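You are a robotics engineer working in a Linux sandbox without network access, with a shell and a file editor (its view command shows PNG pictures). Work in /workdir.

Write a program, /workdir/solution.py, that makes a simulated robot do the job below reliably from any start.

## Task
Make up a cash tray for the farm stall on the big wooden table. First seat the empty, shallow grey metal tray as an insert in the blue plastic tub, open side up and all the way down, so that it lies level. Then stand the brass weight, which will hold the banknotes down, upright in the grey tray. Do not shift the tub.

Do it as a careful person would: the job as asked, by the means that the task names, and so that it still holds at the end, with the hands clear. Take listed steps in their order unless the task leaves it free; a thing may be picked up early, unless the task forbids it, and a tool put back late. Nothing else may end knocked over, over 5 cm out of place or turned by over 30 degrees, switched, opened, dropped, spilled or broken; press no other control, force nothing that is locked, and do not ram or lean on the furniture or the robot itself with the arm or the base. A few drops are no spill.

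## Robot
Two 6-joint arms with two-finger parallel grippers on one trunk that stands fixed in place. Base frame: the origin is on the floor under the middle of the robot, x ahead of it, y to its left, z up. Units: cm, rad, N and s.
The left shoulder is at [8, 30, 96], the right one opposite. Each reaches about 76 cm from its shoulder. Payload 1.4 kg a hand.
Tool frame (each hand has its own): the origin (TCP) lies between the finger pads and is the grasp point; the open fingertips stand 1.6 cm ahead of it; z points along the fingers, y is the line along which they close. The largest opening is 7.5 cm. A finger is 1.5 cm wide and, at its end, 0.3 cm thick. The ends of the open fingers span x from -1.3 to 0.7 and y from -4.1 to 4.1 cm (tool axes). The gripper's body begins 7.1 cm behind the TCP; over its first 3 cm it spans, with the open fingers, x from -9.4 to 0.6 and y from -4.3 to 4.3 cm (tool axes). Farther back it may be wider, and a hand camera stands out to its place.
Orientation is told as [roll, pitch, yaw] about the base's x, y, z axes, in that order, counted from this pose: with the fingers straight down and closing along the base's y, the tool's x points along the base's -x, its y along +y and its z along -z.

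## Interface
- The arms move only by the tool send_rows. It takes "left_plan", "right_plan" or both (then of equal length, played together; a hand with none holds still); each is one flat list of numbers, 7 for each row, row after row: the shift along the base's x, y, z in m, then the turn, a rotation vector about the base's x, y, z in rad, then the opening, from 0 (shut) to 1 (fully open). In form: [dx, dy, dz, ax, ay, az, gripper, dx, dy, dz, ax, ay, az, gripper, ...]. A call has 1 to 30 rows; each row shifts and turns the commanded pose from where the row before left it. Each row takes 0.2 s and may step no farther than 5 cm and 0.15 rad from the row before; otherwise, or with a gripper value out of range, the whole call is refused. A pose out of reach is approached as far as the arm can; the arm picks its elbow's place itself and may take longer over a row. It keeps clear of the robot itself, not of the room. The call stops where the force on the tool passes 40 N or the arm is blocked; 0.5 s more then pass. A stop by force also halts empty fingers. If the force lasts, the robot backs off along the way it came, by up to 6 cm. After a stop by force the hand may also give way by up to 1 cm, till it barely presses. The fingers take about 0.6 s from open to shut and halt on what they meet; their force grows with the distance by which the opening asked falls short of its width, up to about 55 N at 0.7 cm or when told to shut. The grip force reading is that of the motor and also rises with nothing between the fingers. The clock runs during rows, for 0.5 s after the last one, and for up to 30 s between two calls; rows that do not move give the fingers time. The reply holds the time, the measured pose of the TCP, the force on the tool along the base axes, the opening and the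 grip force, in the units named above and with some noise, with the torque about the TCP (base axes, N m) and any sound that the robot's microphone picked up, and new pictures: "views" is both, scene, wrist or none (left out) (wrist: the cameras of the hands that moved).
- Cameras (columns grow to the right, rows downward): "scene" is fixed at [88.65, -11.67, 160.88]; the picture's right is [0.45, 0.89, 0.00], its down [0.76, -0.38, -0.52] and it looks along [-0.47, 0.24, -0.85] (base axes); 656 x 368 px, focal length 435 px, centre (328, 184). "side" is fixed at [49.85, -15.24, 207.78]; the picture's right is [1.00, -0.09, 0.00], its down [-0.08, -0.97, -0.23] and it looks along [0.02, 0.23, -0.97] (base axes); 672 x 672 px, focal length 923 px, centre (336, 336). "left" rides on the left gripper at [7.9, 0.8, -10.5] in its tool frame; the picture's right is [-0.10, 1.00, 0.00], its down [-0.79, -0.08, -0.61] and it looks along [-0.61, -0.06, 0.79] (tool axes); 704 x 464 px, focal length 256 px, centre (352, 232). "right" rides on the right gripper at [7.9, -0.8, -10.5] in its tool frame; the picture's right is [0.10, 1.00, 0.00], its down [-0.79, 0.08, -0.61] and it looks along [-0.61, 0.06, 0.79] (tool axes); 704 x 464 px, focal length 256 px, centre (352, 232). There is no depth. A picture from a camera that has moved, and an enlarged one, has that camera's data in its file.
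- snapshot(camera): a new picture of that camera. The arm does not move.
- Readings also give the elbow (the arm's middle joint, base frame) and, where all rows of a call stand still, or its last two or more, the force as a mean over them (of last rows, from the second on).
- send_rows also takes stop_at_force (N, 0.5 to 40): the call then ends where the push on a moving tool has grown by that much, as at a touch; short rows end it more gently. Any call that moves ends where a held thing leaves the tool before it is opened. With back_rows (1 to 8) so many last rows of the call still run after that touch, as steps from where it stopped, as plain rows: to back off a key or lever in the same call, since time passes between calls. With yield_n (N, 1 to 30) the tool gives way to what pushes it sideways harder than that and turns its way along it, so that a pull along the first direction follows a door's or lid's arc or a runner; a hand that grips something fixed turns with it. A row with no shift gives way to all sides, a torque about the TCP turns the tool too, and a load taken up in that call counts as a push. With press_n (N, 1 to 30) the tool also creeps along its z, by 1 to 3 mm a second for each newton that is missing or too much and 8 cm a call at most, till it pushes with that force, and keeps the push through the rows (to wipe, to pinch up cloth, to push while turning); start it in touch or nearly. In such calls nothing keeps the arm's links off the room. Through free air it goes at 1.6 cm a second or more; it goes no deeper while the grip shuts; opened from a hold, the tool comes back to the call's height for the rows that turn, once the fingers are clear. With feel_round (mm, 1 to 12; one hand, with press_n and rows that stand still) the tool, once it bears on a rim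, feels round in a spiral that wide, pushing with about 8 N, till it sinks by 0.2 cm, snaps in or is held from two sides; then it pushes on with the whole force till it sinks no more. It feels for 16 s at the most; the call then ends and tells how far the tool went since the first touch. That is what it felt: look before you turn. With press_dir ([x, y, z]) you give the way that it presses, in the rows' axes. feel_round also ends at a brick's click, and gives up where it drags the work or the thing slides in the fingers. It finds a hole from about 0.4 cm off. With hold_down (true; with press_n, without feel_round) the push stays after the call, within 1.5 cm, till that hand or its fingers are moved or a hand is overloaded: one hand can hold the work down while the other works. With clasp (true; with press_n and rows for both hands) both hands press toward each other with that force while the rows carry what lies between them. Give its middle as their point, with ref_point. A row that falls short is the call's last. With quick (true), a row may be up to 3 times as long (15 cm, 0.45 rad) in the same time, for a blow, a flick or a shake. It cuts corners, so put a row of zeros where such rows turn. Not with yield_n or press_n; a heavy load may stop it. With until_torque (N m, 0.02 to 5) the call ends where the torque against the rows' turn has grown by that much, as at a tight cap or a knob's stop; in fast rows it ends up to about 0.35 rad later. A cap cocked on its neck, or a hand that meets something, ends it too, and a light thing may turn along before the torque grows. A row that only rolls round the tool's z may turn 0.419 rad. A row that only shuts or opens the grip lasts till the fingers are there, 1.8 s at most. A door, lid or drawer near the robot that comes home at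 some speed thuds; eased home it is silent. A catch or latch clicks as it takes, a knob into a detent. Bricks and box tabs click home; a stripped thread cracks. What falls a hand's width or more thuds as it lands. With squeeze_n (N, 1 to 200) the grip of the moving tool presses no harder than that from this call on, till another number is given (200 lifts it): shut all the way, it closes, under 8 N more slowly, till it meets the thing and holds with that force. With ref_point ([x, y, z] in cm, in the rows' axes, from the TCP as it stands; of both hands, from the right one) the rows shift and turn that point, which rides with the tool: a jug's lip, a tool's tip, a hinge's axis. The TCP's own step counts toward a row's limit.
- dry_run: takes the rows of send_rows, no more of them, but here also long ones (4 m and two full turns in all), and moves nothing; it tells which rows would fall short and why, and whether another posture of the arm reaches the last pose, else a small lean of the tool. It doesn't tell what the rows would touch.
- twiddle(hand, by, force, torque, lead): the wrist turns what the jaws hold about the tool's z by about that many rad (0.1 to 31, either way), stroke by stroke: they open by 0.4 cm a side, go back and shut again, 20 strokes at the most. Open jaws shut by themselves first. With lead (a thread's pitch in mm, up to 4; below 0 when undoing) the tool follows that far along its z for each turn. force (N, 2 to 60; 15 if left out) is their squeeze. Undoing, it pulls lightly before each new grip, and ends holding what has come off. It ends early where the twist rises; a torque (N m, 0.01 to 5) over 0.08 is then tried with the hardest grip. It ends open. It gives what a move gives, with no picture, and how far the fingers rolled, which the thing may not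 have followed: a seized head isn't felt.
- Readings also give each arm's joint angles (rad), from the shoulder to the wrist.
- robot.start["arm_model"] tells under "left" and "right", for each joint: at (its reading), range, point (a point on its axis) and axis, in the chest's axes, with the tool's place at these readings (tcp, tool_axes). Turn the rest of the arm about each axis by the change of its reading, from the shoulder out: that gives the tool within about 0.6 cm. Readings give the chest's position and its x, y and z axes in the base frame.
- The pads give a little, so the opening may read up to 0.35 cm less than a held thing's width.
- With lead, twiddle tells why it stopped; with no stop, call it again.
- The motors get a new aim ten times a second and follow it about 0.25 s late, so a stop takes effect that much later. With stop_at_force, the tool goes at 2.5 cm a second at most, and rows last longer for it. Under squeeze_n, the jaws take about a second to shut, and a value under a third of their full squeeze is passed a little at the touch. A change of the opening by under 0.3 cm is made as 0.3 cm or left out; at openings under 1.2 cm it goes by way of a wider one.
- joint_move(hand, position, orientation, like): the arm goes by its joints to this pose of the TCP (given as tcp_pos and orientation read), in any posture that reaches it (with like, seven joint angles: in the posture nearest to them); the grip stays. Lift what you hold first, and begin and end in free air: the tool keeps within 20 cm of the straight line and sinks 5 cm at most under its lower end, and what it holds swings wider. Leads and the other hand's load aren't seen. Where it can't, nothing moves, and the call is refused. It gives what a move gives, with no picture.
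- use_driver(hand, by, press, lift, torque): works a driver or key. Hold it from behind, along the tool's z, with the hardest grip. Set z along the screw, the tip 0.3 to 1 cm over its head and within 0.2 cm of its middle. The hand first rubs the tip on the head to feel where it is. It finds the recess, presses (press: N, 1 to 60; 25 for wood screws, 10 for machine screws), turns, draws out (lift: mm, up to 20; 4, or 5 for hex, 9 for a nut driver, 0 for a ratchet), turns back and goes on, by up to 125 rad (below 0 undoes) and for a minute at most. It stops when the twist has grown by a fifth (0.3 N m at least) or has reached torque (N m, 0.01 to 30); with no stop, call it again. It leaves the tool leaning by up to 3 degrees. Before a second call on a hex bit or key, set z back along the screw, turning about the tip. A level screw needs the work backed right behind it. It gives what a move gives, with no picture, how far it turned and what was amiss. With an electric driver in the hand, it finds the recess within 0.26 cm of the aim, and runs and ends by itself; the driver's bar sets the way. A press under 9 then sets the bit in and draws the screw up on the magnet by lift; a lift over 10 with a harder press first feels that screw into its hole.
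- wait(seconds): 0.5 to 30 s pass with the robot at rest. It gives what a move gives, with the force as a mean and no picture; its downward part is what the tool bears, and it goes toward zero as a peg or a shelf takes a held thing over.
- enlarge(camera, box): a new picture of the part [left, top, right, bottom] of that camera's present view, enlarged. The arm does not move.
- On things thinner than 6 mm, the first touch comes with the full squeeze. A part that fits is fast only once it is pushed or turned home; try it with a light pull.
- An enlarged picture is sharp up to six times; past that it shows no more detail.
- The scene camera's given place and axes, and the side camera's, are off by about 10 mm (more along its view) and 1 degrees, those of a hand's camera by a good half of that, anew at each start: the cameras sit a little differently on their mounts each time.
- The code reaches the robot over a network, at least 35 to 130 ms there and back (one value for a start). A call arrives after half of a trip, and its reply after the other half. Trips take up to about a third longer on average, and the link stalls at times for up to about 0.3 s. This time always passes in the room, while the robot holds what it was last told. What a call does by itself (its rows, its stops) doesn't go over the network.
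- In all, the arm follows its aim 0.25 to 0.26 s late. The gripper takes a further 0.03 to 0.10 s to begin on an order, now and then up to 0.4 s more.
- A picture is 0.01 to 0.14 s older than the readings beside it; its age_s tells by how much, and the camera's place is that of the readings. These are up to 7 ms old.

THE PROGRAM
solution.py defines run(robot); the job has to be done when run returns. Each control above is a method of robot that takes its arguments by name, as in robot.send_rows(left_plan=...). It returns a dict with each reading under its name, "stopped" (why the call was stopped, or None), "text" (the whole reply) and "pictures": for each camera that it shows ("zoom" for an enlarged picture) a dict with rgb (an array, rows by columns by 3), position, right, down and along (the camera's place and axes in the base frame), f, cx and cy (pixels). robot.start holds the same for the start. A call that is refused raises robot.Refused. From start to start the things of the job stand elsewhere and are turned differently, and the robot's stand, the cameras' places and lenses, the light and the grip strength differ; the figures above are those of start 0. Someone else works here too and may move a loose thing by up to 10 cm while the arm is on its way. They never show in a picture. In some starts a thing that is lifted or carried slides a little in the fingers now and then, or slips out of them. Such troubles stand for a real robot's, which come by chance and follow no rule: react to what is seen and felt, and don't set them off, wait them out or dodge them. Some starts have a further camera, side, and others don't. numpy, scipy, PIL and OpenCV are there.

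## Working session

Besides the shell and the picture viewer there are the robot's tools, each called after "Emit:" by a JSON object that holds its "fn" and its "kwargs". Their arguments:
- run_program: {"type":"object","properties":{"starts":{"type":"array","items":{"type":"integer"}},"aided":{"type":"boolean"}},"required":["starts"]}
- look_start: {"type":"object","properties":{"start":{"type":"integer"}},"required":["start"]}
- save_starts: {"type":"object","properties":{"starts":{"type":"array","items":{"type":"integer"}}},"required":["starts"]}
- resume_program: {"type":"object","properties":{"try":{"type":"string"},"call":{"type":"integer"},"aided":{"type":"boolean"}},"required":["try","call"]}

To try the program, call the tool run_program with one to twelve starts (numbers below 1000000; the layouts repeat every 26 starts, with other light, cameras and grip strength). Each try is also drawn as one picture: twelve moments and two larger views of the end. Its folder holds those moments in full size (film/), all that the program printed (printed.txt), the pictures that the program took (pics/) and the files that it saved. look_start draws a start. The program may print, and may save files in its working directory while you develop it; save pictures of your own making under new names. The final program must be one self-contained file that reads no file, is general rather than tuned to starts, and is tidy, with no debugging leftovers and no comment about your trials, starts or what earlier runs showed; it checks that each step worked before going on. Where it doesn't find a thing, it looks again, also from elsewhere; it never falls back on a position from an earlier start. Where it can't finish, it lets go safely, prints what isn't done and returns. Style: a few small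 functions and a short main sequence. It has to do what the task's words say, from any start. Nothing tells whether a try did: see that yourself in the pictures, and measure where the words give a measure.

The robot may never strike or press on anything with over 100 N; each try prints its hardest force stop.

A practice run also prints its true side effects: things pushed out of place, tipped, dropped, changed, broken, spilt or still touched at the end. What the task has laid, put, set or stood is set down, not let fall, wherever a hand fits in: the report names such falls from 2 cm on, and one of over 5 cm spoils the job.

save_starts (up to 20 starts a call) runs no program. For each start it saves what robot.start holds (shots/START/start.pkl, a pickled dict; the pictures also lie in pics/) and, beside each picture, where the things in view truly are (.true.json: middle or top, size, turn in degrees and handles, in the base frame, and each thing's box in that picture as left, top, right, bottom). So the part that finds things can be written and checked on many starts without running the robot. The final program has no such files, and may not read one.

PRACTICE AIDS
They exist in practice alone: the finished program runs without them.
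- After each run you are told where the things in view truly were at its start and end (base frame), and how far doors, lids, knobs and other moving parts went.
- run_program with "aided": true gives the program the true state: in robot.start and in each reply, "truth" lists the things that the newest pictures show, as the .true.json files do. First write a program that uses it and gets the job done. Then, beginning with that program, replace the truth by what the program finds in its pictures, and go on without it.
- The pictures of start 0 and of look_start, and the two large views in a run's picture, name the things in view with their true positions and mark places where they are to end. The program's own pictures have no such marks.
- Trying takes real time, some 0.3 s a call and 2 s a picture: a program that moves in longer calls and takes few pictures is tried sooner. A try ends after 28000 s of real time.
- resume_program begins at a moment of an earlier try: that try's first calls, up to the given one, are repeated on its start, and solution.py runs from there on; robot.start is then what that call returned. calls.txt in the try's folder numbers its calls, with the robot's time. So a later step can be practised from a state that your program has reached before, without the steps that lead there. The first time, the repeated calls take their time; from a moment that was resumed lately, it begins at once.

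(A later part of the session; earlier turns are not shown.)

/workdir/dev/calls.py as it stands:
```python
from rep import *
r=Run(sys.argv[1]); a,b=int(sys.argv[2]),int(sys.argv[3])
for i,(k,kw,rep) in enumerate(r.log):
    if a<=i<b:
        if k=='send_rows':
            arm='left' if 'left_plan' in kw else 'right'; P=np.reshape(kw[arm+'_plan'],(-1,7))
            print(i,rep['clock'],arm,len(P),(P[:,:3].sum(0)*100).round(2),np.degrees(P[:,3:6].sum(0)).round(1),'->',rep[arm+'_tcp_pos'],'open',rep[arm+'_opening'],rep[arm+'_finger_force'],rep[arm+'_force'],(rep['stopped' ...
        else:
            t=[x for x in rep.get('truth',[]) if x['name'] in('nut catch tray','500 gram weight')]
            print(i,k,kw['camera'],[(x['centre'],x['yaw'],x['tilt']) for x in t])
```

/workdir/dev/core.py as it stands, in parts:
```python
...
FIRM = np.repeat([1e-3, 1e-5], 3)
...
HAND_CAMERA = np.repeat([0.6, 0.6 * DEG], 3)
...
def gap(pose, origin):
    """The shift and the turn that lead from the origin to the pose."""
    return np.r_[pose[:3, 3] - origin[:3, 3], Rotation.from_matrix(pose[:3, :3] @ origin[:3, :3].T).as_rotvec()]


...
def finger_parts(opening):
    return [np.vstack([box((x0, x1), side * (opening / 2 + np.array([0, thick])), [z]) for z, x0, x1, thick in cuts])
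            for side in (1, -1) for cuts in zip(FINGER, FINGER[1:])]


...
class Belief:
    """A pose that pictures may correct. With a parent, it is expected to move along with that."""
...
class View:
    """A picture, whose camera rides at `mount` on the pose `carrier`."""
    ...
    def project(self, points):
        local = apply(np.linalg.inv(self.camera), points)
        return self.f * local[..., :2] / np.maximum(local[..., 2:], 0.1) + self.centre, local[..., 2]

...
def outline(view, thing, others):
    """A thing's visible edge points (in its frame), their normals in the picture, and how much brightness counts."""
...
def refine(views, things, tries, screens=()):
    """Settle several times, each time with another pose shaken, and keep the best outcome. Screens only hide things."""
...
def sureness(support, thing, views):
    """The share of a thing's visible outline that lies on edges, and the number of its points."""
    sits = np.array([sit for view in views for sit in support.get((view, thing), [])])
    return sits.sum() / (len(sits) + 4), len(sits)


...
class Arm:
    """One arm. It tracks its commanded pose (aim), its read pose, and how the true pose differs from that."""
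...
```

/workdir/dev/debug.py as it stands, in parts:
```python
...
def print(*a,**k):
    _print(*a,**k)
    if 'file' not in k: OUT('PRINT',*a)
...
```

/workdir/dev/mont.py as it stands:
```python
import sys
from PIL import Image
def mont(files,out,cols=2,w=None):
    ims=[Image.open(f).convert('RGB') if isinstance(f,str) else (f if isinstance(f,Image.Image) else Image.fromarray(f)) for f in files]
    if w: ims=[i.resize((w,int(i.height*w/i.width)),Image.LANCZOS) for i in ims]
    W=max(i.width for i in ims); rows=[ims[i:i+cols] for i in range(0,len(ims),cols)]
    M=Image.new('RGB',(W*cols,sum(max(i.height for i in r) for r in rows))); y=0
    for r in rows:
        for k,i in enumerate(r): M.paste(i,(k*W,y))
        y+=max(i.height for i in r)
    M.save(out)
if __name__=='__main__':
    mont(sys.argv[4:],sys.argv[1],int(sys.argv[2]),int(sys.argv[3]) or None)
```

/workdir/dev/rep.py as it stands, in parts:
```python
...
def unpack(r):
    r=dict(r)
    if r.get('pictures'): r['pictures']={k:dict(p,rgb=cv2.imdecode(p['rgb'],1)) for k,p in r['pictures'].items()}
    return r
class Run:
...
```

```bash
cd /workdir; python3 dev/calls.py runs/024_start109 32 125 | cut -c1-210; cat runs/024_start109/printed.txt
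```

```text
32 40.3 left 10 [32.08 -1.5  -9.1 ] [  0.    0.1 -16.7] -> [54.51, 45.22, 93.01] open 3.2 0.1 [-11.7, -3.6, -3.1]  
33 41.0 left 1 [ 0.01 -0.02 -3.11] [0.  0.2 0.6] -> [54.55, 45.26, 89.93] open 3.2 0.1 [5.0, 1.9, 2.1]  
34 enlarge scene [([58.2, 38.5, 81.0], 18.0, 0), ([50.2, -20.4, 83.0], -30.0, 0)]
35 enlarge side [([58.2, 38.5, 81.0], 18.0, 0), ([50.2, -20.4, 83.0], -30.0, 0)]
36 snapshot left [([58.2, 38.5, 81.0], 18.0, 0), ([50.2, -20.4, 83.0], -30.0, 0)]
37 43.8 left 4 [-0.18  0.12 -3.46] [-0.1 -0.2 -0.5] -> [54.54, 45.39, 86.82] open 3.2 0.0 [2.8, 0.5, 2.3]  
38 44.6 left 1 [-0.1  -0.04 -0.43] [-0.1  0.2 -0.7] -> [54.28, 45.31, 85.91] open 3.2 0.0 [-5.4, -2.8, 0.2]  
39 45.4 left 1 [0.16 0.04 0.48] [-0.1 -0.4 -0. ] -> [54.3, 45.26, 85.95] open 3.2 0.1 [-6.0, -2.4, -0.1]  
40 enlarge scene [([58.2, 38.5, 81.0], 18.0, 0), ([50.2, -20.4, 83.0], -30.0, 0)]
41 enlarge side [([58.2, 38.5, 81.0], 18.0, 0), ([50.2, -20.4, 83.0], -30.0, 0)]
42 snapshot left [([58.2, 38.5, 81.0], 18.0, 0), ([50.2, -20.4, 83.0], -30.0, 0)]
43 47.7 left 2 [ 0.15  0.3  -1.83] [ 0.1  0.  -0.2] -> [54.83, 45.55, 85.13] open 3.2 0.1 [0.4, -0.4, 2.0]  
44 48.7 left 2 [-0.3  -0.02 -1.04] [-0.1  0.8 -0.1] -> [54.52, 45.52, 84.06] open 3.2 0.0 [-0.2, -1.4, 1.1]  
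45 enlarge scene [([58.2, 38.5, 81.0], 18.0, 0), ([50.2, -20.4, 83.0], -30.0, 0)]
46 enlarge side [([58.2, 38.5, 81.0], 18.0, 0), ([50.2, -20.4, 83.0], -30.0, 0)]
47 snapshot left [([58.2, 38.5, 81.0], 18.0, 0), ([50.2, -20.4, 83.0], -30.0, 0)]
48 51.2 left 2 [0. 0. 0.] [0. 0. 0.] -> [54.44, 45.52, 83.84] open 0.2 56.1 [-3.5, -2.3, 0.5]  
49 52.2 left 2 [0. 0. 1.] [-0.  0. -0.] -> [54.38, 45.36, 84.31] open 0.0 43.0 [-5.3, -1.3, -0.1]  
50 53.8 left 2 [0. 0. 0.] [0. 0. 0.] -> [54.53, 45.39, 84.45] open 2.01 0.1 [0.7, 0.2, -0.9]  
51 54.8 left 2 [-0.15 -0.03  1.36] [-0.   0.3  0.1] -> [53.84, 45.28, 84.78] open 2.01 0.1 [-3.1, -1.3, -1.5]  
52 55.8 left 2 [0.54 0.08 1.03] [ 0.5 -1.5 -0. ] -> [54.24, 45.38, 85.71] open 2.01 0.1 [1.7, 1.6, -1.6]  
53 57.8 left 7 [ 0.14 -0.02  6.1 ] [ 0.1 -0.3  0. ] -> [54.76, 45.53, 92.14] open 2.01 0.1 [1.3, 0.5, 0.0]  
54 58.6 left 1 [0.  0.  0.7] [-0.  0. -0.] -> [54.74, 45.47, 92.87] open 2.01 0.0 [-3.8, -1.2, -2.2]  
55 61.2 left 10 [-32.3    1.91   8.97] [-0.1  0.6 17.4] -> [22.62, 47.5, 102.51] open 2.01 0.0 [4.0, 1.7, 2.5]  
56 62.0 left 1 [-0.14 -0.15 -0.67] [-0.8  0.2 -0.1] -> [22.29, 47.23, 101.8] open 2.01 0.1 [2.7, 2.0, 3.5]  
57 snapshot scene [([58.2, 38.5, 81.0], 18.0, 0), ([50.2, -20.4, 83.0], -30.0, 0)]
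58 snapshot side [([58.2, 38.5, 81.0], 18.0, 0), ([50.2, -20.4, 83.0], -30.0, 0)]
59 enlarge scene [([58.2, 38.5, 81.0], 18.0, 0), ([50.2, -20.4, 83.0], -30.0, 0)]
60 enlarge side [([58.2, 38.5, 81.0], 18.0, 0), ([50.2, -20.4, 83.0], -30.0, 0)]
61 67.7 left 10 [32.14 -1.63 -8.96] [  0.3  -0.4 -17. ] -> [54.4, 45.87, 93.05] open 3.2 0.1 [-12.0, -3.9, -2.8]  
62 68.5 left 1 [ 0.01 -0.21 -3.  ] [-0.   0.9  0.3] -> [54.54, 45.75, 90.49] open 3.2 0.0 [6.6, 2.3, 1.4]  
63 69.2 left 1 [-0.13 -0.09 -0.44] [0.  0.1 0.2] -> [54.38, 45.57, 89.66] open 3.2 0.0 [1.4, 1.5, 1.3]  
64 enlarge scene [([58.2, 38.5, 81.0], 18.0, 0), ([50.2, -20.4, 83.0], -30.0, 0)]
65 enlarge side [([58.2, 38.5, 81.0], 18.0, 0), ([50.2, -20.4, 83.0], -30.0, 0)]
66 snapshot left [([58.2, 38.5, 81.0], 18.0, 0), ([50.2, -20.4, 83.0], -30.0, 0)]
67 71.9 left 4 [ 0.06 -0.12 -3.21] [-0.  -0.7  0.1] -> [54.46, 45.54, 86.68] open 3.2 0.1 [-2.8, -1.8, 1.3]  
68 72.7 left 1 [ 0.01 -0.09 -0.28] [ 0.1  0.1 -0.7] -> [54.49, 45.4, 86.58] open 3.2 0.0 [-0.7, -0.2, 1.4]  
69 73.5 left 1 [-0.02  0.05 -0.18] [-0.1  0.1 -0.2] -> [54.41, 45.38, 86.33] open 3.2 0.0 [-6.1, -1.6, 1.6]  
70 enlarge scene [([58.2, 38.5, 81.0], 18.0, 0), ([50.2, -20.4, 83.0], -30.0, 0)]
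71 enlarge side [([58.2, 38.5, 81.0], 18.0, 0), ([50.2, -20.4, 83.0], -30.0, 0)]
72 snapshot left [([58.2, 38.5, 81.0], 18.0, 0), ([50.2, -20.4, 83.0], -30.0, 0)]
73 76.0 left 3 [ 0.07  0.06 -2.24] [ 0.1  0.2 -0.4] -> [54.6, 45.36, 84.23] open 3.2 0.0 [0.0, 1.3, 1.3]  
74 76.7 left 1 [-0.04  0.08 -0.17] [ 0.   0.4 -0.2] -> [54.48, 45.34, 83.78] open 3.2 0.1 [2.2, 1.0, 1.3]  
75 77.5 left 1 [0.08 0.1  0.28] [-0.  -0.2  0.1] -> [54.55, 45.43, 83.86] open 3.2 0.0 [-4.9, -1.6, -0.1]  
76 enlarge scene [([58.2, 38.5, 81.0], 18.0, 0), ([50.2, -20.4, 83.0], -30.0, 0)]
77 enlarge side [([58.2, 38.5, 81.0], 18.0, 0), ([50.2, -20.4, 83.0], -30.0, 0)]
78 snapshot left [([58.2, 38.5, 81.0], 18.0, 0), ([50.2, -20.4, 83.0], -30.0, 0)]
79 79.5 left 1 [-0.01  0.1   0.23] [-0.  -0.1  0. ] -> [54.51, 45.48, 83.92] open 3.2 0.0 [-6.8, -2.2, -1.1]  
80 80.3 left 1 [0.1  0.06 0.14] [ 0.  -0.1 -0.1] -> [54.62, 45.58, 84.11] open 3.2 0.0 [-11.1, -3.9, -1.0]  
81 81.5 left 2 [0. 0. 0.] [0. 0. 0.] -> [54.73, 45.67, 84.17] open 0.0 42.3 [2.3, 0.6, 0.6]  
82 82.7 left 2 [0. 0. 0.] [0. 0. 0.] -> [54.69, 45.62, 84.15] open 2.01 0.0 [-3.5, -1.2, 1.0]  
83 83.7 left 2 [0.04 0.05 1.52] [ 0.  -0.1 -0.1] -> [54.38, 45.57, 84.69] open 2.01 0.2 [-6.8, -2.1, -2.4]  
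84 84.7 left 2 [0.35 0.1  0.98] [ 0.2 -1.1  0.2] -> [54.63, 45.63, 85.42] open 2.01 0.1 [-0.5, -0.4, -2.6]  
85 86.7 left 7 [0.1  0.04 6.25] [ 0.3 -0.5  0.2] -> [55.06, 45.72, 92.12] open 2.01 0.1 [-2.9, -2.4, -1.7]  
86 87.5 left 1 [-0.    0.    0.73] [-0.  0. -0.] -> [54.97, 45.72, 92.91] open 2.01 0.1 [-8.8, -4.0, -4.3]  
87 90.0 left 10 [-32.49   1.58   8.94] [-0.3  0.9 17.9] -> [22.85, 47.8, 102.48] open 2.01 0.1 [3.0, 0.9, 2.0]  
88 90.8 left 1 [-0.31 -0.58 -0.63] [-0.9  0.4 -0.2] -> [22.33, 47.07, 101.76] open 2.01 0.1 [1.9, 1.2, 2.1]  
89 snapshot scene [([58.2, 38.5, 81.0], 18.0, 0), ([50.2, -20.4, 83.0], -30.0, 0)]
90 snapshot side [([58.2, 38.5, 81.0], 18.0, 0), ([50.2, -20.4, 83.0], -30.0, 0)]
91 enlarge scene [([58.2, 38.5, 81.0], 18.0, 0), ([50.2, -20.4, 83.0], -30.0, 0)]
92 enlarge side [([58.2, 38.5, 81.0], 18.0, 0), ([50.2, -20.4, 83.0], -30.0, 0)]
93 97.0 left 12 [ 36.3  -15.52  -8.91] [  4.4  -9.1 -17.2] -> [58.27, 31.28, 93.1] open 3.2 0.0 [-11.0, 0.2, -2.6]  
94 97.9 left 1 [ 0.55  0.21 -3.06] [0.7 0.4 0.7] -> [59.06, 31.41, 90.45] open 3.2 0.0 [6.6, 0.6, 2.6]  
95 98.7 left 1 [-0.24  0.08 -0.41] [-0.1  0.3 -0. ] -> [58.78, 31.51, 89.84] open 3.2 0.0 [4.1, 0.5, 1.7]  
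96 enlarge scene [([58.2, 38.5, 81.0], 18.0, 0), ([50.2, -20.4, 83.0], -30.0, 0)]
97 enlarge side [([58.2, 38.5, 81.0], 18.0, 0), ([50.2, -20.4, 83.0], -30.0, 0)]
98 snapshot left [([58.2, 38.5, 81.0], 18.0, 0), ([50.2, -20.4, 83.0], -30.0, 0)]
99 101.4 left 4 [-0.1  -0.4  -3.64] [-1.2 -0.2 -0.1] -> [58.85, 31.38, 86.44] open 3.2 0.0 [-5.5, 0.6, 1.4]  
100 102.2 left 1 [-0.11 -0.26 -0.3 ] [-0.7  0.3 -0.2] -> [58.8, 31.2, 86.12] open 3.2 0.1 [-0.7, -0.1, 1.5]  
101 enlarge scene [([58.2, 38.5, 81.0], 18.0, 0), ([50.2, -20.4, 83.0], -30.0, 0)]
102 enlarge side [([58.2, 38.5, 81.0], 18.0, 0), ([50.2, -20.4, 83.0], -30.0, 0)]
103 snapshot left [([58.2, 38.5, 81.0], 18.0, 0), ([50.2, -20.4, 83.0], -30.0, 0)]
104 104.8 left 3 [-0.07 -0.08 -2.3 ] [-0.3  0.4 -0.1] -> [58.77, 31.06, 83.81] open 3.2 0.0 [0.9, 0.5, 1.1]  
105 enlarge scene [([58.2, 38.5, 81.0], 18.0, 0), ([50.2, -20.4, 83.0], -30.0, 0)]
106 enlarge side [([58.2, 38.5, 81.0], 18.0, 0), ([50.2, -20.4, 83.0], -30.0, 0)]
107 snapshot left [([58.2, 38.5, 81.0], 18.0, 0), ([50.2, -20.4, 83.0], -30.0, 0)]
108 107.3 left 2 [0. 0. 0.] [0. 0. 0.] -> [58.66, 31.02, 83.53] open 0.2 55.8 [-5.7, 0.2, 1.3]  
109 108.3 left 2 [0. 0. 1.] [-0.  0.  0.] -> [58.46, 31.0, 83.64] open 0.2 56.1 [-4.6, 0.4, -1.1]  
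110 109.0 left 1 [0.2  0.02 0.89] [-0.  -0.6  0. ] -> [58.42, 31.04, 83.94] open 0.2 55.8 [-0.8, 0.6, -1.7]  
111 109.8 left 1 [ 0.24 -0.02  0.59] [ 0.2 -0.8 -0.3] -> [58.41, 30.98, 84.08] open 0.2 56.1 [1.5, -0.4, -3.8]  
112 110.6 left 1 [0.25 0.04 0.45] [ 0.4 -0.8 -0. ] -> [58.46, 30.92, 84.23] open 0.2 56.4 [4.9, -0.6, -3.2]  
113 111.4 left 1 [0.2 0.1 0.3] [ 0.2 -0.8 -0.1] -> [58.82, 30.91, 84.71] open 0.2 56.0 [6.1, 0.5, -2.4]  
114 112.2 left 1 [-0.16  0.11 -0.18] [0.2 0.3 0. ] -> [58.76, 31.01, 84.65] open 0.2 55.7 [4.6, 0.2, -3.0]  
115 113.4 left 3 [-0.1   0.01  2.38] [ 0.2  0.2 -0.1] -> [58.57, 31.0, 86.74] open 0.2 56.1 [2.5, -0.9, -4.4]  
116 114.2 left 1 [0.09 0.02 0.29] [ 0.2 -0.4  0.1] -> [58.62, 30.91, 86.95] open 0.2 56.3 [0.8, -0.4, -2.8]  
117 enlarge scene [([58.2, 38.3, 83.8], 17.0, 3), ([50.2, -20.4, 83.0], -30.0, 0)]
118 enlarge side [([58.2, 38.3, 83.8], 17.0, 3), ([50.2, -20.4, 83.0], -30.0, 0)]
119 snapshot left [([58.2, 38.3, 83.8], 17.0, 3), ([50.2, -20.4, 83.0], -30.0, 0)]
120 117.2 left 5 [0.1  0.16 4.69] [3.2 0.1 1.1] -> [58.9, 31.17, 91.56] open 0.2 56.1 [0.2, 0.3, -5.3]  
121 enlarge scene [([58.4, 38.8, 88.8], 18.0, 1), ([50.2, -20.4, 83.0], -30.0, 0)]
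122 enlarge side [([58.4, 38.8, 88.8], 18.0, 1), ([50.2, -20.4, 83.0], -30.0, 0)]
123 snapshot left [([58.4, 38.8, 88.8], 18.0, 1), ([50.2, -20.4, 83.0], -30.0, 0)]
124 122.5 left 17 [ -8.14 -32.71  -0.13] [  0.3   0.6 -30.7] -> [50.87, -1.53, 92.94] open 0.2 56.1 [5.6, -4.8, 1.9]  
the tray slipped out of the fingers; looking again
the fingers missed the tray; looking again
the tray is in the tub
the weight is in the tray
```

```bash
cd /workdir; grep -E "SURVEY|LOOK [0-9] |move left z=8[0-4]|^      tray" runs/024_start109/out.txt | head -50 | cut -c1-190; python3 dev/mont.py m.png 1 1700 runs/024_start109/look02.jpg runs/024_start109/look05.jpg runs/024_start109/look08.jpg
```

```text
      tray [58.16 38.37 80.00] yaw 107.9 tilt 0.0 | err [-0.04 -0.13 0.00] yaw -0.1 T tilt 0
 SURVEY left 24.0 mount [0.00 0.00 0.00][0.0 0.0 0.0] hand [1.13 -0.12 -1.62][1.3 2.0 0.8] tub:0.70=0.70 tray:0.67=0.67 weight:0.14=0.14
 SURVEY left 12.0 mount [0.00 0.00 0.00][0.0 0.0 0.0] hand [1.13 -0.33 -1.48][2.6 1.9 1.5] tub:0.77=0.77 tray:0.67=0.67 weight:0.58=0.58
 SURVEY left 34.0 mount [0.00 0.00 0.00][0.0 0.0 0.0] hand [1.38 0.16 -1.69][0.3 2.8 0.7] tub:0.78=0.78 tray:0.65=0.65 weight:0.00=0.00
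 SURVEY right -24.0 mount [-0.76 0.34 0.90][-0.0 0.1 -0.0] hand [-0.71 0.06 0.37][0.7 -0.7 -3.0] tub:0.80=0.80 tray:0.73=0.73 weight:0.69=0.69
 LOOK 0 call 37 t=41.0 cpu 1.1 left tray:0.67/0.59/0.73=0.69 hand+[0.22 -0.18 -0.27][-0.1 0.2 -0.2] w=3.2
      tray [58.15 38.35 80.00] yaw 107.3 tilt 0.0 | err [-0.05 -0.15 -0.00] yaw -0.7 T tilt 0
   move left z=84.5 calls 3 err [-0.14 -0.09 -0.44][-0.2 0.3 0.0] lead [0.15 -0.03 0.17][-0.0 -0.1 -0.4] m 5.8
 LOOK 1 call 43 t=45.4 cpu 1.0 left tray:0.64/0.60/0.70=0.68 hand+[0.05 -0.22 -0.03][0.1 -0.3 -0.2] w=3.2
      tray [58.17 38.32 80.00] yaw 106.9 tilt 0.0 | err [-0.03 -0.18 -0.00] yaw -1.1 T tilt 0
   move left z=82.2 calls 2 err [-0.01 -0.01 -0.03][0.0 -0.1 0.0] lead [-0.22 -0.01 -0.81][-0.1 0.9 -0.3] m 6.3
 LOOK 2 call 48 t=48.7 cpu 1.1 left tray:0.64/0.60/0.67=0.66 hand+[0.06 -0.15 0.02][0.0 -0.2 -0.1] w=3.2
      tray [58.16 38.31 80.00] yaw 106.7 tilt 0.0 | err [-0.04 -0.19 -0.00] yaw -1.3 T tilt 0
   move left z=82.2 calls 0 err [0.04 -0.16 -0.02][0.0 -0.3 0.1] lead [-0.27 -0.03 -0.78][-0.1 0.9 -0.2] m 6.3
   move left z=84.0 calls 2 err [-0.14 0.02 -0.10][-0.1 0.3 -0.0] lead [0.45 0.18 0.93][0.7 -1.2 -0.3] m 5.5
 LOOK 3 call 67 t=69.2 cpu 1.0 left tray:0.64/0.59/0.73=0.69 hand+[0.06 0.23 -0.10][0.3 0.3 0.0] w=3.2
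      tray [58.17 38.31 80.00] yaw 107.0 tilt 0.0 | err [-0.03 -0.19 -0.00] yaw -1.0 T tilt 0
   move left z=84.5 calls 3 err [-0.06 -0.07 -0.07][0.1 -0.1 0.2] lead [0.05 -0.16 -0.63][0.1 0.6 -0.4] m 5.7
 LOOK 4 call 73 t=73.5 cpu 1.0 left tray:0.68/0.60/0.71=0.69 hand+[0.03 0.01 0.01][-0.2 -0.1 -0.1] w=3.2
      tray [58.18 38.29 80.00] yaw 106.8 tilt 0.0 | err [-0.02 -0.21 -0.00] yaw -1.2 T tilt 0
   move left z=82.2 calls 3 err [-0.01 -0.01 -0.20][-0.0 0.3 -0.1] lead [0.02 0.03 -0.29][0.2 0.5 -0.3] m 6.0
 LOOK 5 call 79 t=77.5 cpu 0.9 left tray:0.61/0.61/0.66=0.66 hand+[0.04 -0.08 -0.03][0.0 -0.2 -0.0] w=3.2
      tray [58.19 38.29 80.00] yaw 106.7 tilt 0.0 | err [-0.01 -0.21 -0.00] yaw -1.3 T tilt 0
   move left z=82.2 calls 2 err [0.01 0.04 0.05][0.0 0.0 0.1] lead [0.04 0.04 -0.17][0.2 0.4 -0.4] m 5.9
   move left z=83.8 calls 2 err [-0.10 -0.04 -0.25][-0.3 0.5 -0.2] lead [0.42 0.14 1.02][0.6 -1.0 0.1] m 5.3
 LOOK 6 call 99 t=98.7 cpu 1.0 left tray:0.69/0.36/0.74=0.72 hand+[0.29 0.43 0.14][1.1 -0.1 0.5] w=3.2
      tray [58.19 38.33 80.00] yaw 107.7 tilt 0.0 | err [-0.01 -0.17 -0.00] yaw -0.3 T tilt 0
   move left z=84.5 calls 2 err [0.06 0.08 -0.02][0.1 -0.1 0.2] lead [-0.05 -0.29 -0.72][-0.6 0.8 0.2] m 7.6
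 LOOK 7 call 104 t=102.2 cpu 1.1 left tray:0.73/0.12/0.68=0.71 hand+[0.03 0.05 0.02][0.2 -0.3 0.1] w=3.2
      tray [58.20 38.37 80.00] yaw 107.9 tilt 0.0 | err [-0.00 -0.13 -0.00] yaw -0.1 T tilt 0
   move left z=82.2 calls 1 err [-0.03 -0.03 0.02][-0.2 -0.3 -0.0] lead [-0.09 -0.23 -0.71][-0.5 1.1 0.3] m 8.1
 LOOK 8 call 108 t=104.8 cpu 1.0 left tray:0.74/0.53/0.63=0.70 hand+[0.00 -0.02 -0.03][0.2 -0.2 0.1] w=3.2
      tray [58.18 38.38 80.00] yaw 108.0 tilt 0.0 | err [-0.02 -0.12 -0.00] yaw 0.0 T tilt 0
   move left z=82.2 calls 0 err [-0.03 -0.07 -0.01][-0.0 -0.5 -0.1] lead [-0.13 -0.21 -0.67][-0.6 1.0 0.4] m 8.1
   move left z=82.9 calls 6 err [0.10 -0.01 0.12][-0.2 -0.2 0.1] lead [0.65 0.07 1.50][0.7 -2.0 -0.1] m 7.9
 LOOK 9 call 120 t=114.2 cpu 1.1 left tray:0.63/0.00/0.56=0.61 hand+[-0.03 -0.03 -0.15][-0.3 0.2 -0.1] w=0.2
      tray [58.20 38.13 82.90] yaw 107.1 tilt 3.3 | err [-0.00 -0.11 0.10] yaw 0.1 T tilt 3
      tray [58.37 38.59 88.05] yaw 108.0 tilt 0.8 | err [-0.04 -0.20 0.25] yaw -0.0 T tilt 1
      tray [54.12 5.92 87.59] yaw 76.4 tilt 1.0 | err [-0.29 0.01 0.19] yaw -0.6 T tilt 1
      tray [54.56 6.34 85.66] yaw 77.9 tilt 0.5 | err [-0.25 -0.05 0.16] yaw -0.1 T tilt 1
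      tray [54.62 6.31 83.34] yaw 77.7 tilt 1.1 | err [-0.20 -0.08 0.04] yaw -0.3 T tilt 1
   move left z=83.7 calls 3 err [-0.00 -0.02 -0.32][0.0 0.0 -0.1] lead [0.35 -0.08 0.63][0.5 -1.1 -0.1] m 4.2
      tray [54.40 6.46 81.30] yaw 77.3 tilt 0.5 | err [-0.20 -0.04 0.10] yaw -0.7 T tilt 2
   move left z=82.5 calls 1 err [0.11 0.02 0.10][-0.1 -0.1 0.3] lead [0.21 -0.10 0.59][0.5 -1.1 -0.2] m 4.6
   move left z=83.9 calls 2 err [0.03 -0.06 -0.21][0.0 0.1 -0.1] lead [0.30 -0.36 1.43][-0.5 -0.9 0.0] m 4.1
      tray [54.50 6.34 80.66] yaw 77.3 tilt 0.7 | err [-0.20 -0.05 0.26] yaw -0.7 T tilt 0
      tray [54.61 6.07 80.40] yaw 77.7 tilt 0.0 | err [-0.09 -0.33 0.00] yaw -0.3 T tilt 0
      tray [54.61 6.05 80.40] yaw 77.8 tilt 0.0 | err [-0.09 -0.35 0.00] yaw -0.2 T tilt 0
      tray [54.60 6.05 80.40] yaw 77.9 tilt 0.0 | err [-0.10 -0.35 0.00] yaw -0.1 T tilt 0
      tray [54.59 6.06 80.40] yaw 78.0 tilt 0.0 | err [-0.11 -0.34 0.00] yaw -0.0 T tilt 0
```

View /workdir/m.png

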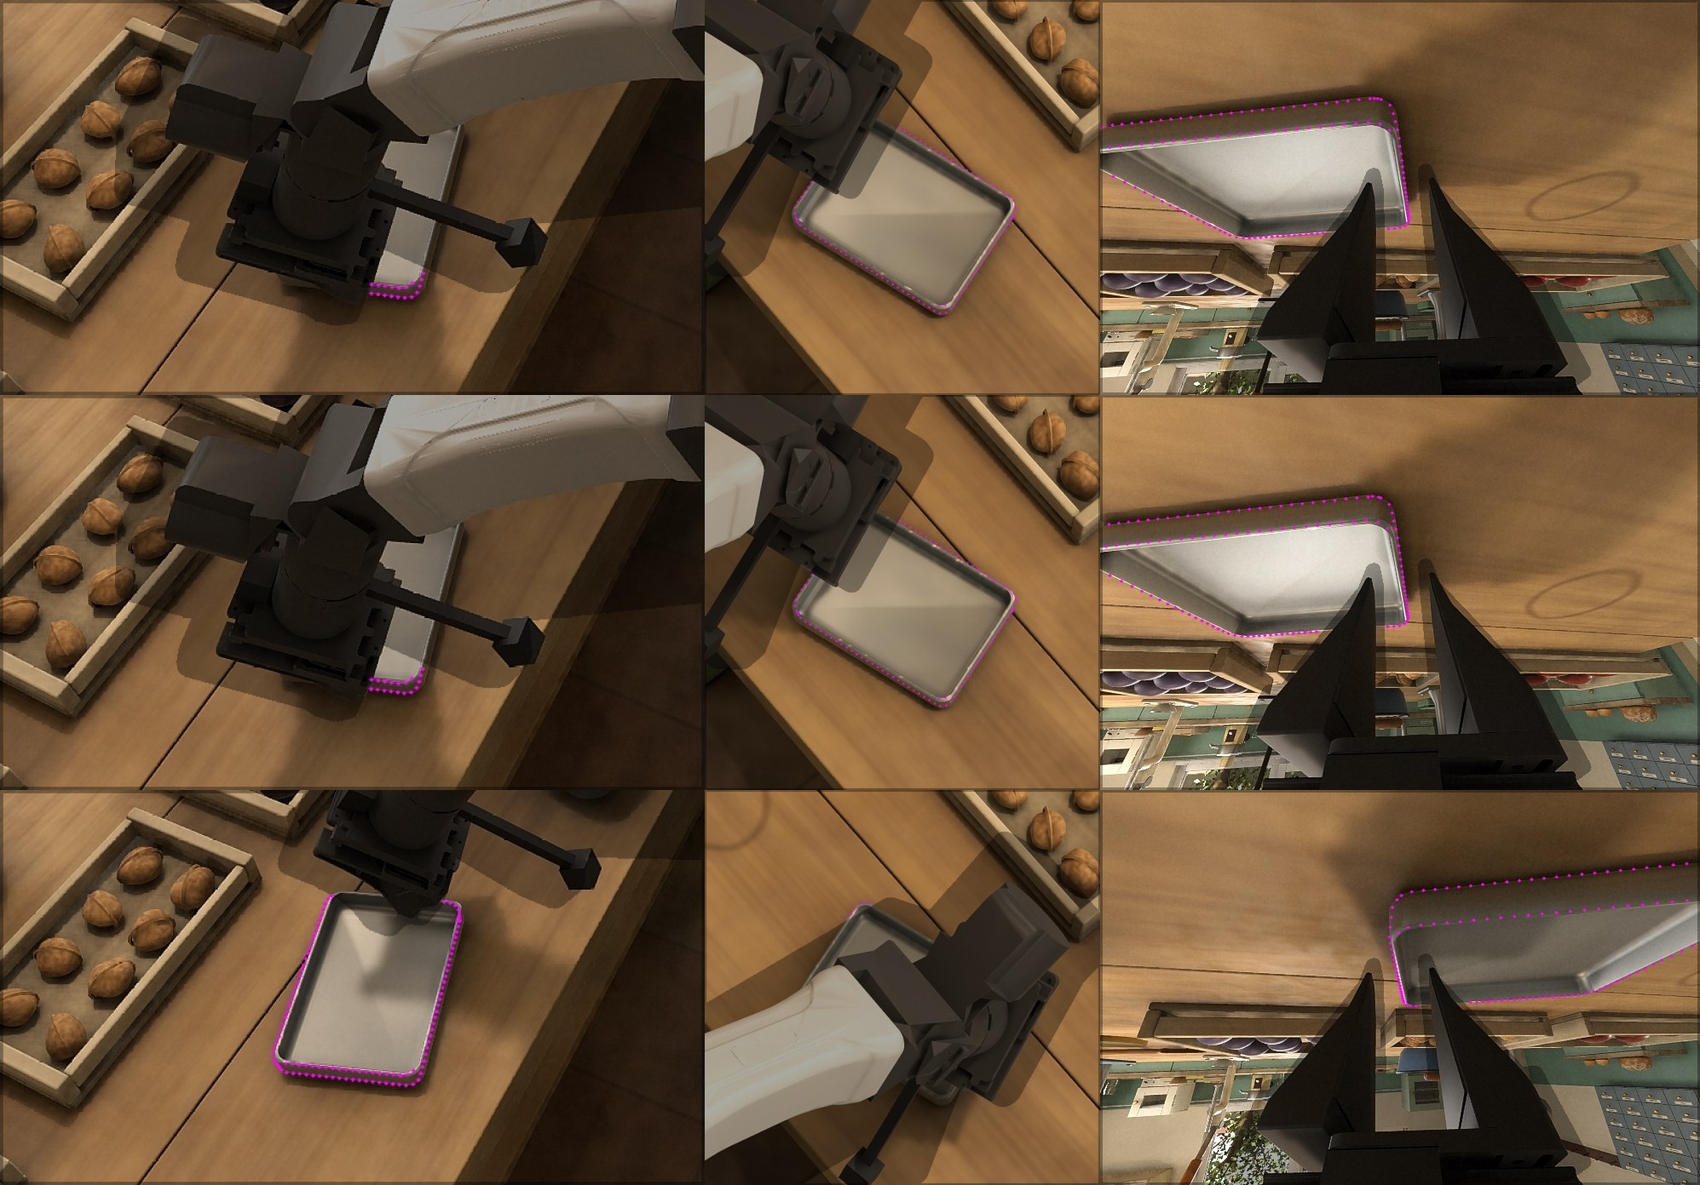

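```bash
cd /workdir/dev; grep -h "SURVEY" ../runs/0[12]*/out.txt | grep -c "mount \[0.00 0.00 0.00\]"; grep -h "SURVEY" ../runs/0[12]*/out.txt | wc -l; grep -l "mount \[0.00 0.00 0.00\]" ../runs/0[12]*/out.txt; cat data.py | head -40; cat > tfing.py <<'E'
import glob,sys
from rep import *
import multiprocessing as mp
def pics(d):
    r=Run(d); out=[]; seen=set()
    for i,(k,kw,rep) in enumerate(r.log[:60]):
        if k=='snapshot' and kw['camera'] in('left','right') and r.log[i-1][0]=='send_rows':
            a=Arm(r,kw['camera']); out.append((d,i,kw['camera'],unpack(rep)['pictures'][kw['camera']],a.given_mount,r.log[i-1][2][kw['camera']+'_opening']))
    return out
def fit(x):
    d,i,n,p,gm,w=x
    view=View(p,Belief(gm,HAND_CAMERA)); view.free[300:]=0
    f=Belief(np.eye(4),FIRM,parts=finger_parts(w)); s=sureness(refine([view],[f],20),f,[view])
    return d,i,n,round(float(s[0]),2),s[1],gap(view.carrier.pose,gm)
if __name__=='__main__':
    ds=[d for d in sorted(glob.glob('../runs/0[12]*')) if int(d[8:11]) in(11,12,13,14,15,16,17,18,19,22,24) and os.path.exists(d+'/log.pkl')]
    seen={}
    for d in ds: seen[d.split('_')[1]]=d
    X=[x for d in seen.values() for x in pics(d)]
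    pickle.dump(X,open('fingpics.pkl','wb'))
    with mp.Pool(4) as P: R=P.map(fit,X)
    for r in sorted(R,key=lambda r:r[3])[:25]: print(r[:5],r[5][:3].round(2),np.degrees(r[5][3:]).round(1))
    print(len(R),np.percentile([r[3] for r in R],[5,25,50,75,95]))
E
nproc; timeout 550 python3 tfing.py
```

```text
32
172
../runs/010_start12/out.txt
../runs/011_start26/out.txt
../runs/011_start36/out.txt
../runs/014_start36/out.txt
../runs/015_start56/out.txt
../runs/015_start58/out.txt
../runs/015_start61/out.txt
../runs/015_start63/out.txt
../runs/015_start79/out.txt
../runs/019_start36/out.txt
../runs/022_start106/out.txt
../runs/022_start89/out.txt
../runs/022_start90/out.txt
../runs/024_start109/out.txt
import sys,pickle,glob,json,time; sys.path.insert(0,'dev')
import core
from core import *
from mont import mont
NAMES={'tray':('nut catch tray',1.0,90),'weight':('500 gram weight',2.95,0),'tub':('blue tray',0.4,0)}
def truth(lst):
    T={t['name']:t for t in lst}; out={}
    for n,(k,h,dy) in NAMES.items():
        if k in T:
            t=T[k]; c=np.array(t.get('centre',t.get('top')))
            out[n]=frame(c-h*UP,turn(UP*DEG*(t['yaw']+dy)))
    return out
class Fake:
    def __init__(s,n):
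        s.start=pickle.load(open(f'shots/{n}/start.pkl','rb'))
        s.truth=truth(sum([json.load(open(f))['things'] for f in glob.glob(f'shots/{n}/pics/*.true.json')],[]))
    def snapshot(s,camera): return {'pictures':{camera:s.start['pictures'][camera]}}
    def enlarge(s,camera,box):
        p=dict(s.start['pictures'][camera]); l,t,r,b=box; k=2
        p['rgb']=cv2.resize(p['rgb'][t:b,l:r],None,fx=k,fy=k,interpolation=cv2.INTER_CUBIC); p['f']*=k; p['cx']=(p['cx']-l)*k; p['cy']=(p['cy']-t)*k
        return {'pictures':{'zoom':p}}
SHOTS=sorted(int(x.split('/')[1]) for x in glob.glob('shots/*'))
def yawerr(A,B): return (np.degrees(np.arctan2(A[1,0],A[0,0])-np.arctan2(B[1,0],B[0,0]))+90)%180-90
2Traceback (most recent call last):
  File "/workdir/dev/tfing.py", line 16, in <module>
    ds=[d for d in sorted(glob.glob('../runs/0[12]*')) if int(d[8:11]) in(11,12,13,14,15,16,17,18,19,22,24) and os.path.exists(d+'/log.pkl')]
                                                                                                                ^^
NameError: name 'os' is not defined. Did you forget to import 'os'?
```

```bash
cd /workdir/dev; sed -i 's/^import glob,sys/import glob,sys,os/; s/Pool(4)/Pool(2)/' tfing.py; for f in $(grep -l "mount \[0.00 0.00 0.00\]" ../runs/0[12]*/out.txt); do echo $f; grep SURVEY $f | cut -c1-70; done; timeout 550 python3 tfing.py
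```

```text
../runs/010_start12/out.txt
 SURVEY left 24.0 mount [0.08 0.26 -0.07][-0.2 0.1 0.0] hand [0.47 1.4
 SURVEY right -24.0 mount [0.00 0.00 0.00][0.0 0.0 0.0] hand [1.11 1.5
 SURVEY right -12.0 mount [-0.82 -0.01 1.09][-0.0 0.1 0.1] hand [0.37 
../runs/011_start26/out.txt
 SURVEY left 24.0 mount [0.00 0.00 0.00][0.0 0.0 0.0] hand [0.92 0.21 
 SURVEY left 12.0 mount [-0.49 0.14 0.97][-0.0 0.1 -0.0] hand [0.44 0.
 SURVEY right -24.0 mount [-0.35 0.19 0.19][0.0 0.0 -0.0] hand [-0.36 
../runs/011_start36/out.txt
 SURVEY left 24.0 mount [0.00 0.00 0.00][0.0 0.0 0.0] hand [1.15 -0.20
 SURVEY left 12.0 mount [0.00 0.00 0.00][0.0 0.0 0.0] hand [1.90 0.40 
 SURVEY left 34.0 mount [-1.18 -0.01 1.07][0.0 0.0 -0.1] hand [0.81 -0
 SURVEY right -24.0 mount [0.16 0.28 -0.02][-0.1 0.1 -0.0] hand [0.37 
../runs/014_start36/out.txt
 SURVEY left 24.0 mount [0.00 0.00 0.00][0.0 0.0 0.0] hand [1.12 -0.02
 SURVEY left 12.0 mount [0.00 0.00 0.00][0.0 0.0 0.0] hand [1.86 0.50 
 SURVEY left 34.0 mount [-1.22 -0.00 1.19][-0.0 0.1 -0.1] hand [0.54 -
 SURVEY right -24.0 mount [0.15 0.28 -0.02][-0.1 0.1 -0.0] hand [0.40 
../runs/015_start56/out.txt
 SURVEY left 24.0 mount [-0.45 -0.19 0.28][-0.0 0.0 0.0] hand [-0.74 -
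 SURVEY right -24.0 mount [0.00 0.00 0.00][0.0 0.0 0.0] hand [0.03 0.1
 SURVEY right -12.0 mount [0.00 0.00 0.00][0.0 0.0 0.0] hand [-0.24 0.
 SURVEY right -34.0 mount [0.00 0.00 0.00][0.0 0.0 0.0] hand [0.13 -0.
../runs/015_start58/out.txt
 SURVEY left 24.0 mount [0.00 0.00 0.00][0.0 0.0 0.0] hand [0.42 -0.72
 SURVEY left 12.0 mount [0.00 0.00 0.00][0.0 0.0 0.0] hand [0.55 -0.42
 SURVEY left 34.0 mount [0.00 0.00 0.00][0.0 0.0 0.0] hand [0.41 -0.63
 SURVEY right -24.0 mount [0.55 -0.73 -0.46][0.2 0.1 0.1] hand [-0.54 
../runs/015_start61/out.txt
 SURVEY left 24.0 mount [-0.98 0.13 0.29][-0.1 -0.0 -0.0] hand [0.53 -
 SURVEY right -24.0 mount [0.00 0.00 0.00][0.0 0.0 0.0] hand [0.50 -0.
 SURVEY right -12.0 mount [0.00 0.00 0.00][0.0 0.0 0.0] hand [0.73 -0.
 SURVEY right -34.0 mount [0.00 0.00 0.00][0.0 0.0 0.0] hand [0.81 -0.
../runs/015_start63/out.txt
 SURVEY left 24.0 mount [0.00 0.00 0.00][0.0 0.0 0.0] hand [0.23 -0.13
 SURVEY left 12.0 mount [0.00 0.00 0.00][0.0 0.0 0.0] hand [1.65 -0.19
 SURVEY left 34.0 mount [0.00 0.00 0.00][0.0 0.0 0.0] hand [1.93 -0.96
 SURVEY right -24.0 mount [-0.41 0.23 -0.00][0.1 -0.0 -0.1] hand [0.01
../runs/015_start79/out.txt
 SURVEY left 24.0 mount [-0.41 -0.46 -0.05][0.1 -0.0 0.1] hand [0.30 -
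 SURVEY right -24.0 mount [0.00 0.00 0.00][0.0 0.0 0.0] hand [1.65 -0.
 SURVEY right -12.0 mount [-0.74 -0.23 0.88][0.2 0.0 -0.0] hand [0.95 
../runs/019_start36/out.txt
 SURVEY left 24.0 mount [0.00 0.00 0.00][0.0 0.0 0.0] hand [0.94 -0.14
 SURVEY left 12.0 mount [0.00 0.00 0.00][0.0 0.0 0.0] hand [1.82 0.52 
 SURVEY left 34.0 mount [-1.17 -0.01 1.05][0.0 0.0 -0.1] hand [0.57 -0
 SURVEY right -24.0 mount [0.16 0.28 -0.04][-0.1 0.1 -0.0] hand [0.40 
../runs/022_start106/out.txt
 SURVEY left 24.0 mount [0.00 0.00 0.00][0.0 0.0 0.0] hand [0.83 -0.13
 SURVEY left 12.0 mount [0.00 0.00 0.00][0.0 0.0 0.0] hand [1.15 0.26 
 SURVEY left 34.0 mount [0.00 0.00 0.00][0.0 0.0 0.0] hand [1.47 -0.15
 SURVEY right -24.0 mount [0.01 -0.07 0.22][-0.0 0.1 0.0] hand [0.41 0
../runs/022_start89/out.txt
 SURVEY left 24.0 mount [-0.03 0.05 0.39][-0.0 0.1 -0.0] hand [0.60 0.
 SURVEY right -24.0 mount [0.00 0.00 0.00][0.0 0.0 0.0] hand [0.74 -0.
 SURVEY right -12.0 mount [0.00 0.00 0.00][0.0 0.0 0.0] hand [1.10 -0.
 SURVEY right -34.0 mount [0.00 0.00 0.00][0.0 0.0 0.0] hand [1.00 -0.
../runs/022_start90/out.txt
 SURVEY left 24.0 mount [0.00 0.00 0.00][0.0 0.0 0.0] hand [0.26 0.52 
 SURVEY left 12.0 mount [0.00 0.00 0.00][0.0 0.0 0.0] hand [0.03 0.91 
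 SURVEY left 34.0 mount [1.04 0.38 -0.67][-0.0 0.1 -0.0] hand [-0.62 -
 SURVEY right -24.0 mount [-0.32 0.10 -0.04][-0.1 0.0 0.0] hand [0.54 
../runs/024_start109/out.txt
 SURVEY left 24.0 mount [0.00 0.00 0.00][0.0 0.0 0.0] hand [1.13 -0.12
 SURVEY left 12.0 mount [0.00 0.00 0.00][0.0 0.0 0.0] hand [1.13 -0.33
 SURVEY left 34.0 mount [0.00 0.00 0.00][0.0 0.0 0.0] hand [1.38 0.16 
 SURVEY right -24.0 mount [-0.76 0.34 0.90][-0.0 0.1 -0.0] hand [-0.71
('../runs/022_start106', 15, 'left', 0.42, 51) [-0.08 -0.21  0.26] [ 0.1 -0.   0. ]
('../runs/024_start109', 14, 'left', 0.43, 51) [-0.06 -0.41  0.58] [0.1 0.  0.1]
('../runs/015_start58', 12, 'left', 0.45, 51) [0.47 0.42 0.01] [-0.1  0.1 -0. ]
('../runs/024_start109', 22, 'left', 0.48, 50) [0.18 0.58 0.36] [-0.1  0.1 -0.1]
('../runs/015_start58', 16, 'left', 0.49, 48) [0.21 0.26 0.35] [-0.1  0.1 -0. ]
('../runs/024_start109', 18, 'left', 0.49, 50) [-0.01  0.45  0.53] [-0.2  0.1 -0. ]
('../runs/015_start58', 20, 'left', 0.5, 50) [-0.34 -0.21  0.78] [0.1 0.  0. ]
('../runs/022_start106', 11, 'left', 0.51, 47) [-0.02 -0.47  1.01] [0.  0.1 0.1]
('../runs/022_start89', 22, 'right', 0.52, 50) [0.26 0.08 0.44] [-0.1  0.1 -0. ]
('../runs/022_start106', 19, 'left', 0.54, 47) [ 0.01 -0.49  0.91] [0.1 0.1 0.1]
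('../runs/022_start89', 18, 'right', 0.54, 47) [-0.15 -0.11  0.91] [-0.1  0.1  0.1]
('../runs/015_start63', 20, 'left', 0.55, 52) [-0.74  0.23  0.68] [-0.   0.  -0.1]
('../runs/022_start89', 26, 'right', 0.55, 47) [-0.21 -0.14  1.06] [0.  0.1 0.1]
('../runs/015_start63', 16, 'left', 0.56, 53) [-0.73  0.25  0.61] [-0.1 -0.  -0.1]
('../runs/022_start90', 15, 'left', 0.56, 50) [ 0.99  0.37 -0.54] [-0.1  0.1  0. ]
('../runs/015_start56', 20, 'right', 0.58, 47) [-0.35  0.15  1.06] [-0.   0.1 -0. ]
('../runs/015_start56', 24, 'right', 0.58, 47) [-0.35  0.16  1.06] [-0.   0.1 -0. ]
('../runs/015_start56', 28, 'right', 0.58, 47) [-0.37  0.15  1.1 ] [-0.   0.1 -0. ]
('../runs/019_start36', 16, 'left', 0.6, 55) [-1.12  0.03  0.84] [-0.1 -0.   0. ]
('../runs/022_start90', 11, 'left', 0.62, 51) [ 1.03  0.38 -0.66] [-0.1  0.1 -0. ]
('../runs/019_start36', 12, 'left', 0.63, 54) [-1.17 -0.    1.04] [ 0.   0.  -0.1]
('../runs/011_start26', 12, 'left', 0.65, 50) [-0.47  0.15  0.93] [-0.   0.1 -0. ]
('../runs/015_start63', 12, 'left', 0.65, 51) [-0.85  0.23  0.99] [-0.1  0.1 -0.1]
('../runs/015_start79', 20, 'right', 0.65, 52) [-0.73 -0.22  0.87] [0.2 0.  0. ]
('../runs/015_start79', 24, 'right', 0.66, 52) [-0.74 -0.23  0.88] [ 0.2  0.  -0. ]
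121 [0.5  0.71 0.77 0.8  0.82]
```

```bash
cd /workdir/dev; cat > tfing2.py <<'E'
from tfing import *
X=pickle.load(open('fingpics.pkl','rb'))
want=[('106',15),('109',14),('start58',12),('start89',22),('start63',20),('start56',20),('start90',15),('start36',16),('114',None)]
ims=[]
for key,i in want:
    x=next(x for x in X if x[0].endswith(key) and (i is None or x[1]==i))
    d,i,n,p,gm,w=x
    view=View(p,Belief(gm,HAND_CAMERA)); view.free[300:]=0
    f=Belief(np.eye(4),FIRM,parts=finger_parts(w)); sup=refine([view],[f],20); s=sureness(sup,f,[view])
    im=(255*(p['rgb']/255.)**0.6).astype(np.uint8); k=2; im=cv2.resize(im,None,fx=k,fy=k,interpolation=cv2.INTER_CUBIC)
    pts=outline(view,f,[f])[0]
    for q in view.project(pts)[0]: cv2.circle(im,(int((q[0]+.5)*k),int((q[1]+.5)*k)),2,(255,0,255),-1)
    im=im[150*k:340*k,190*k:520*k].copy(); cv2.putText(im,f'{d[-8:]} {s[0]:.2f} {gap(view.carrier.pose,gm)[:3].round(2)}',(5,20),0,0.6,(0,255,0),2); ims.append(im)
cv2.imwrite('../m.png',np.vstack([np.hstack(ims[i:i+3]) for i in(0,3,6)])[...,::-1])
E
python3 tfing2.py
```

```text
(no output)
```

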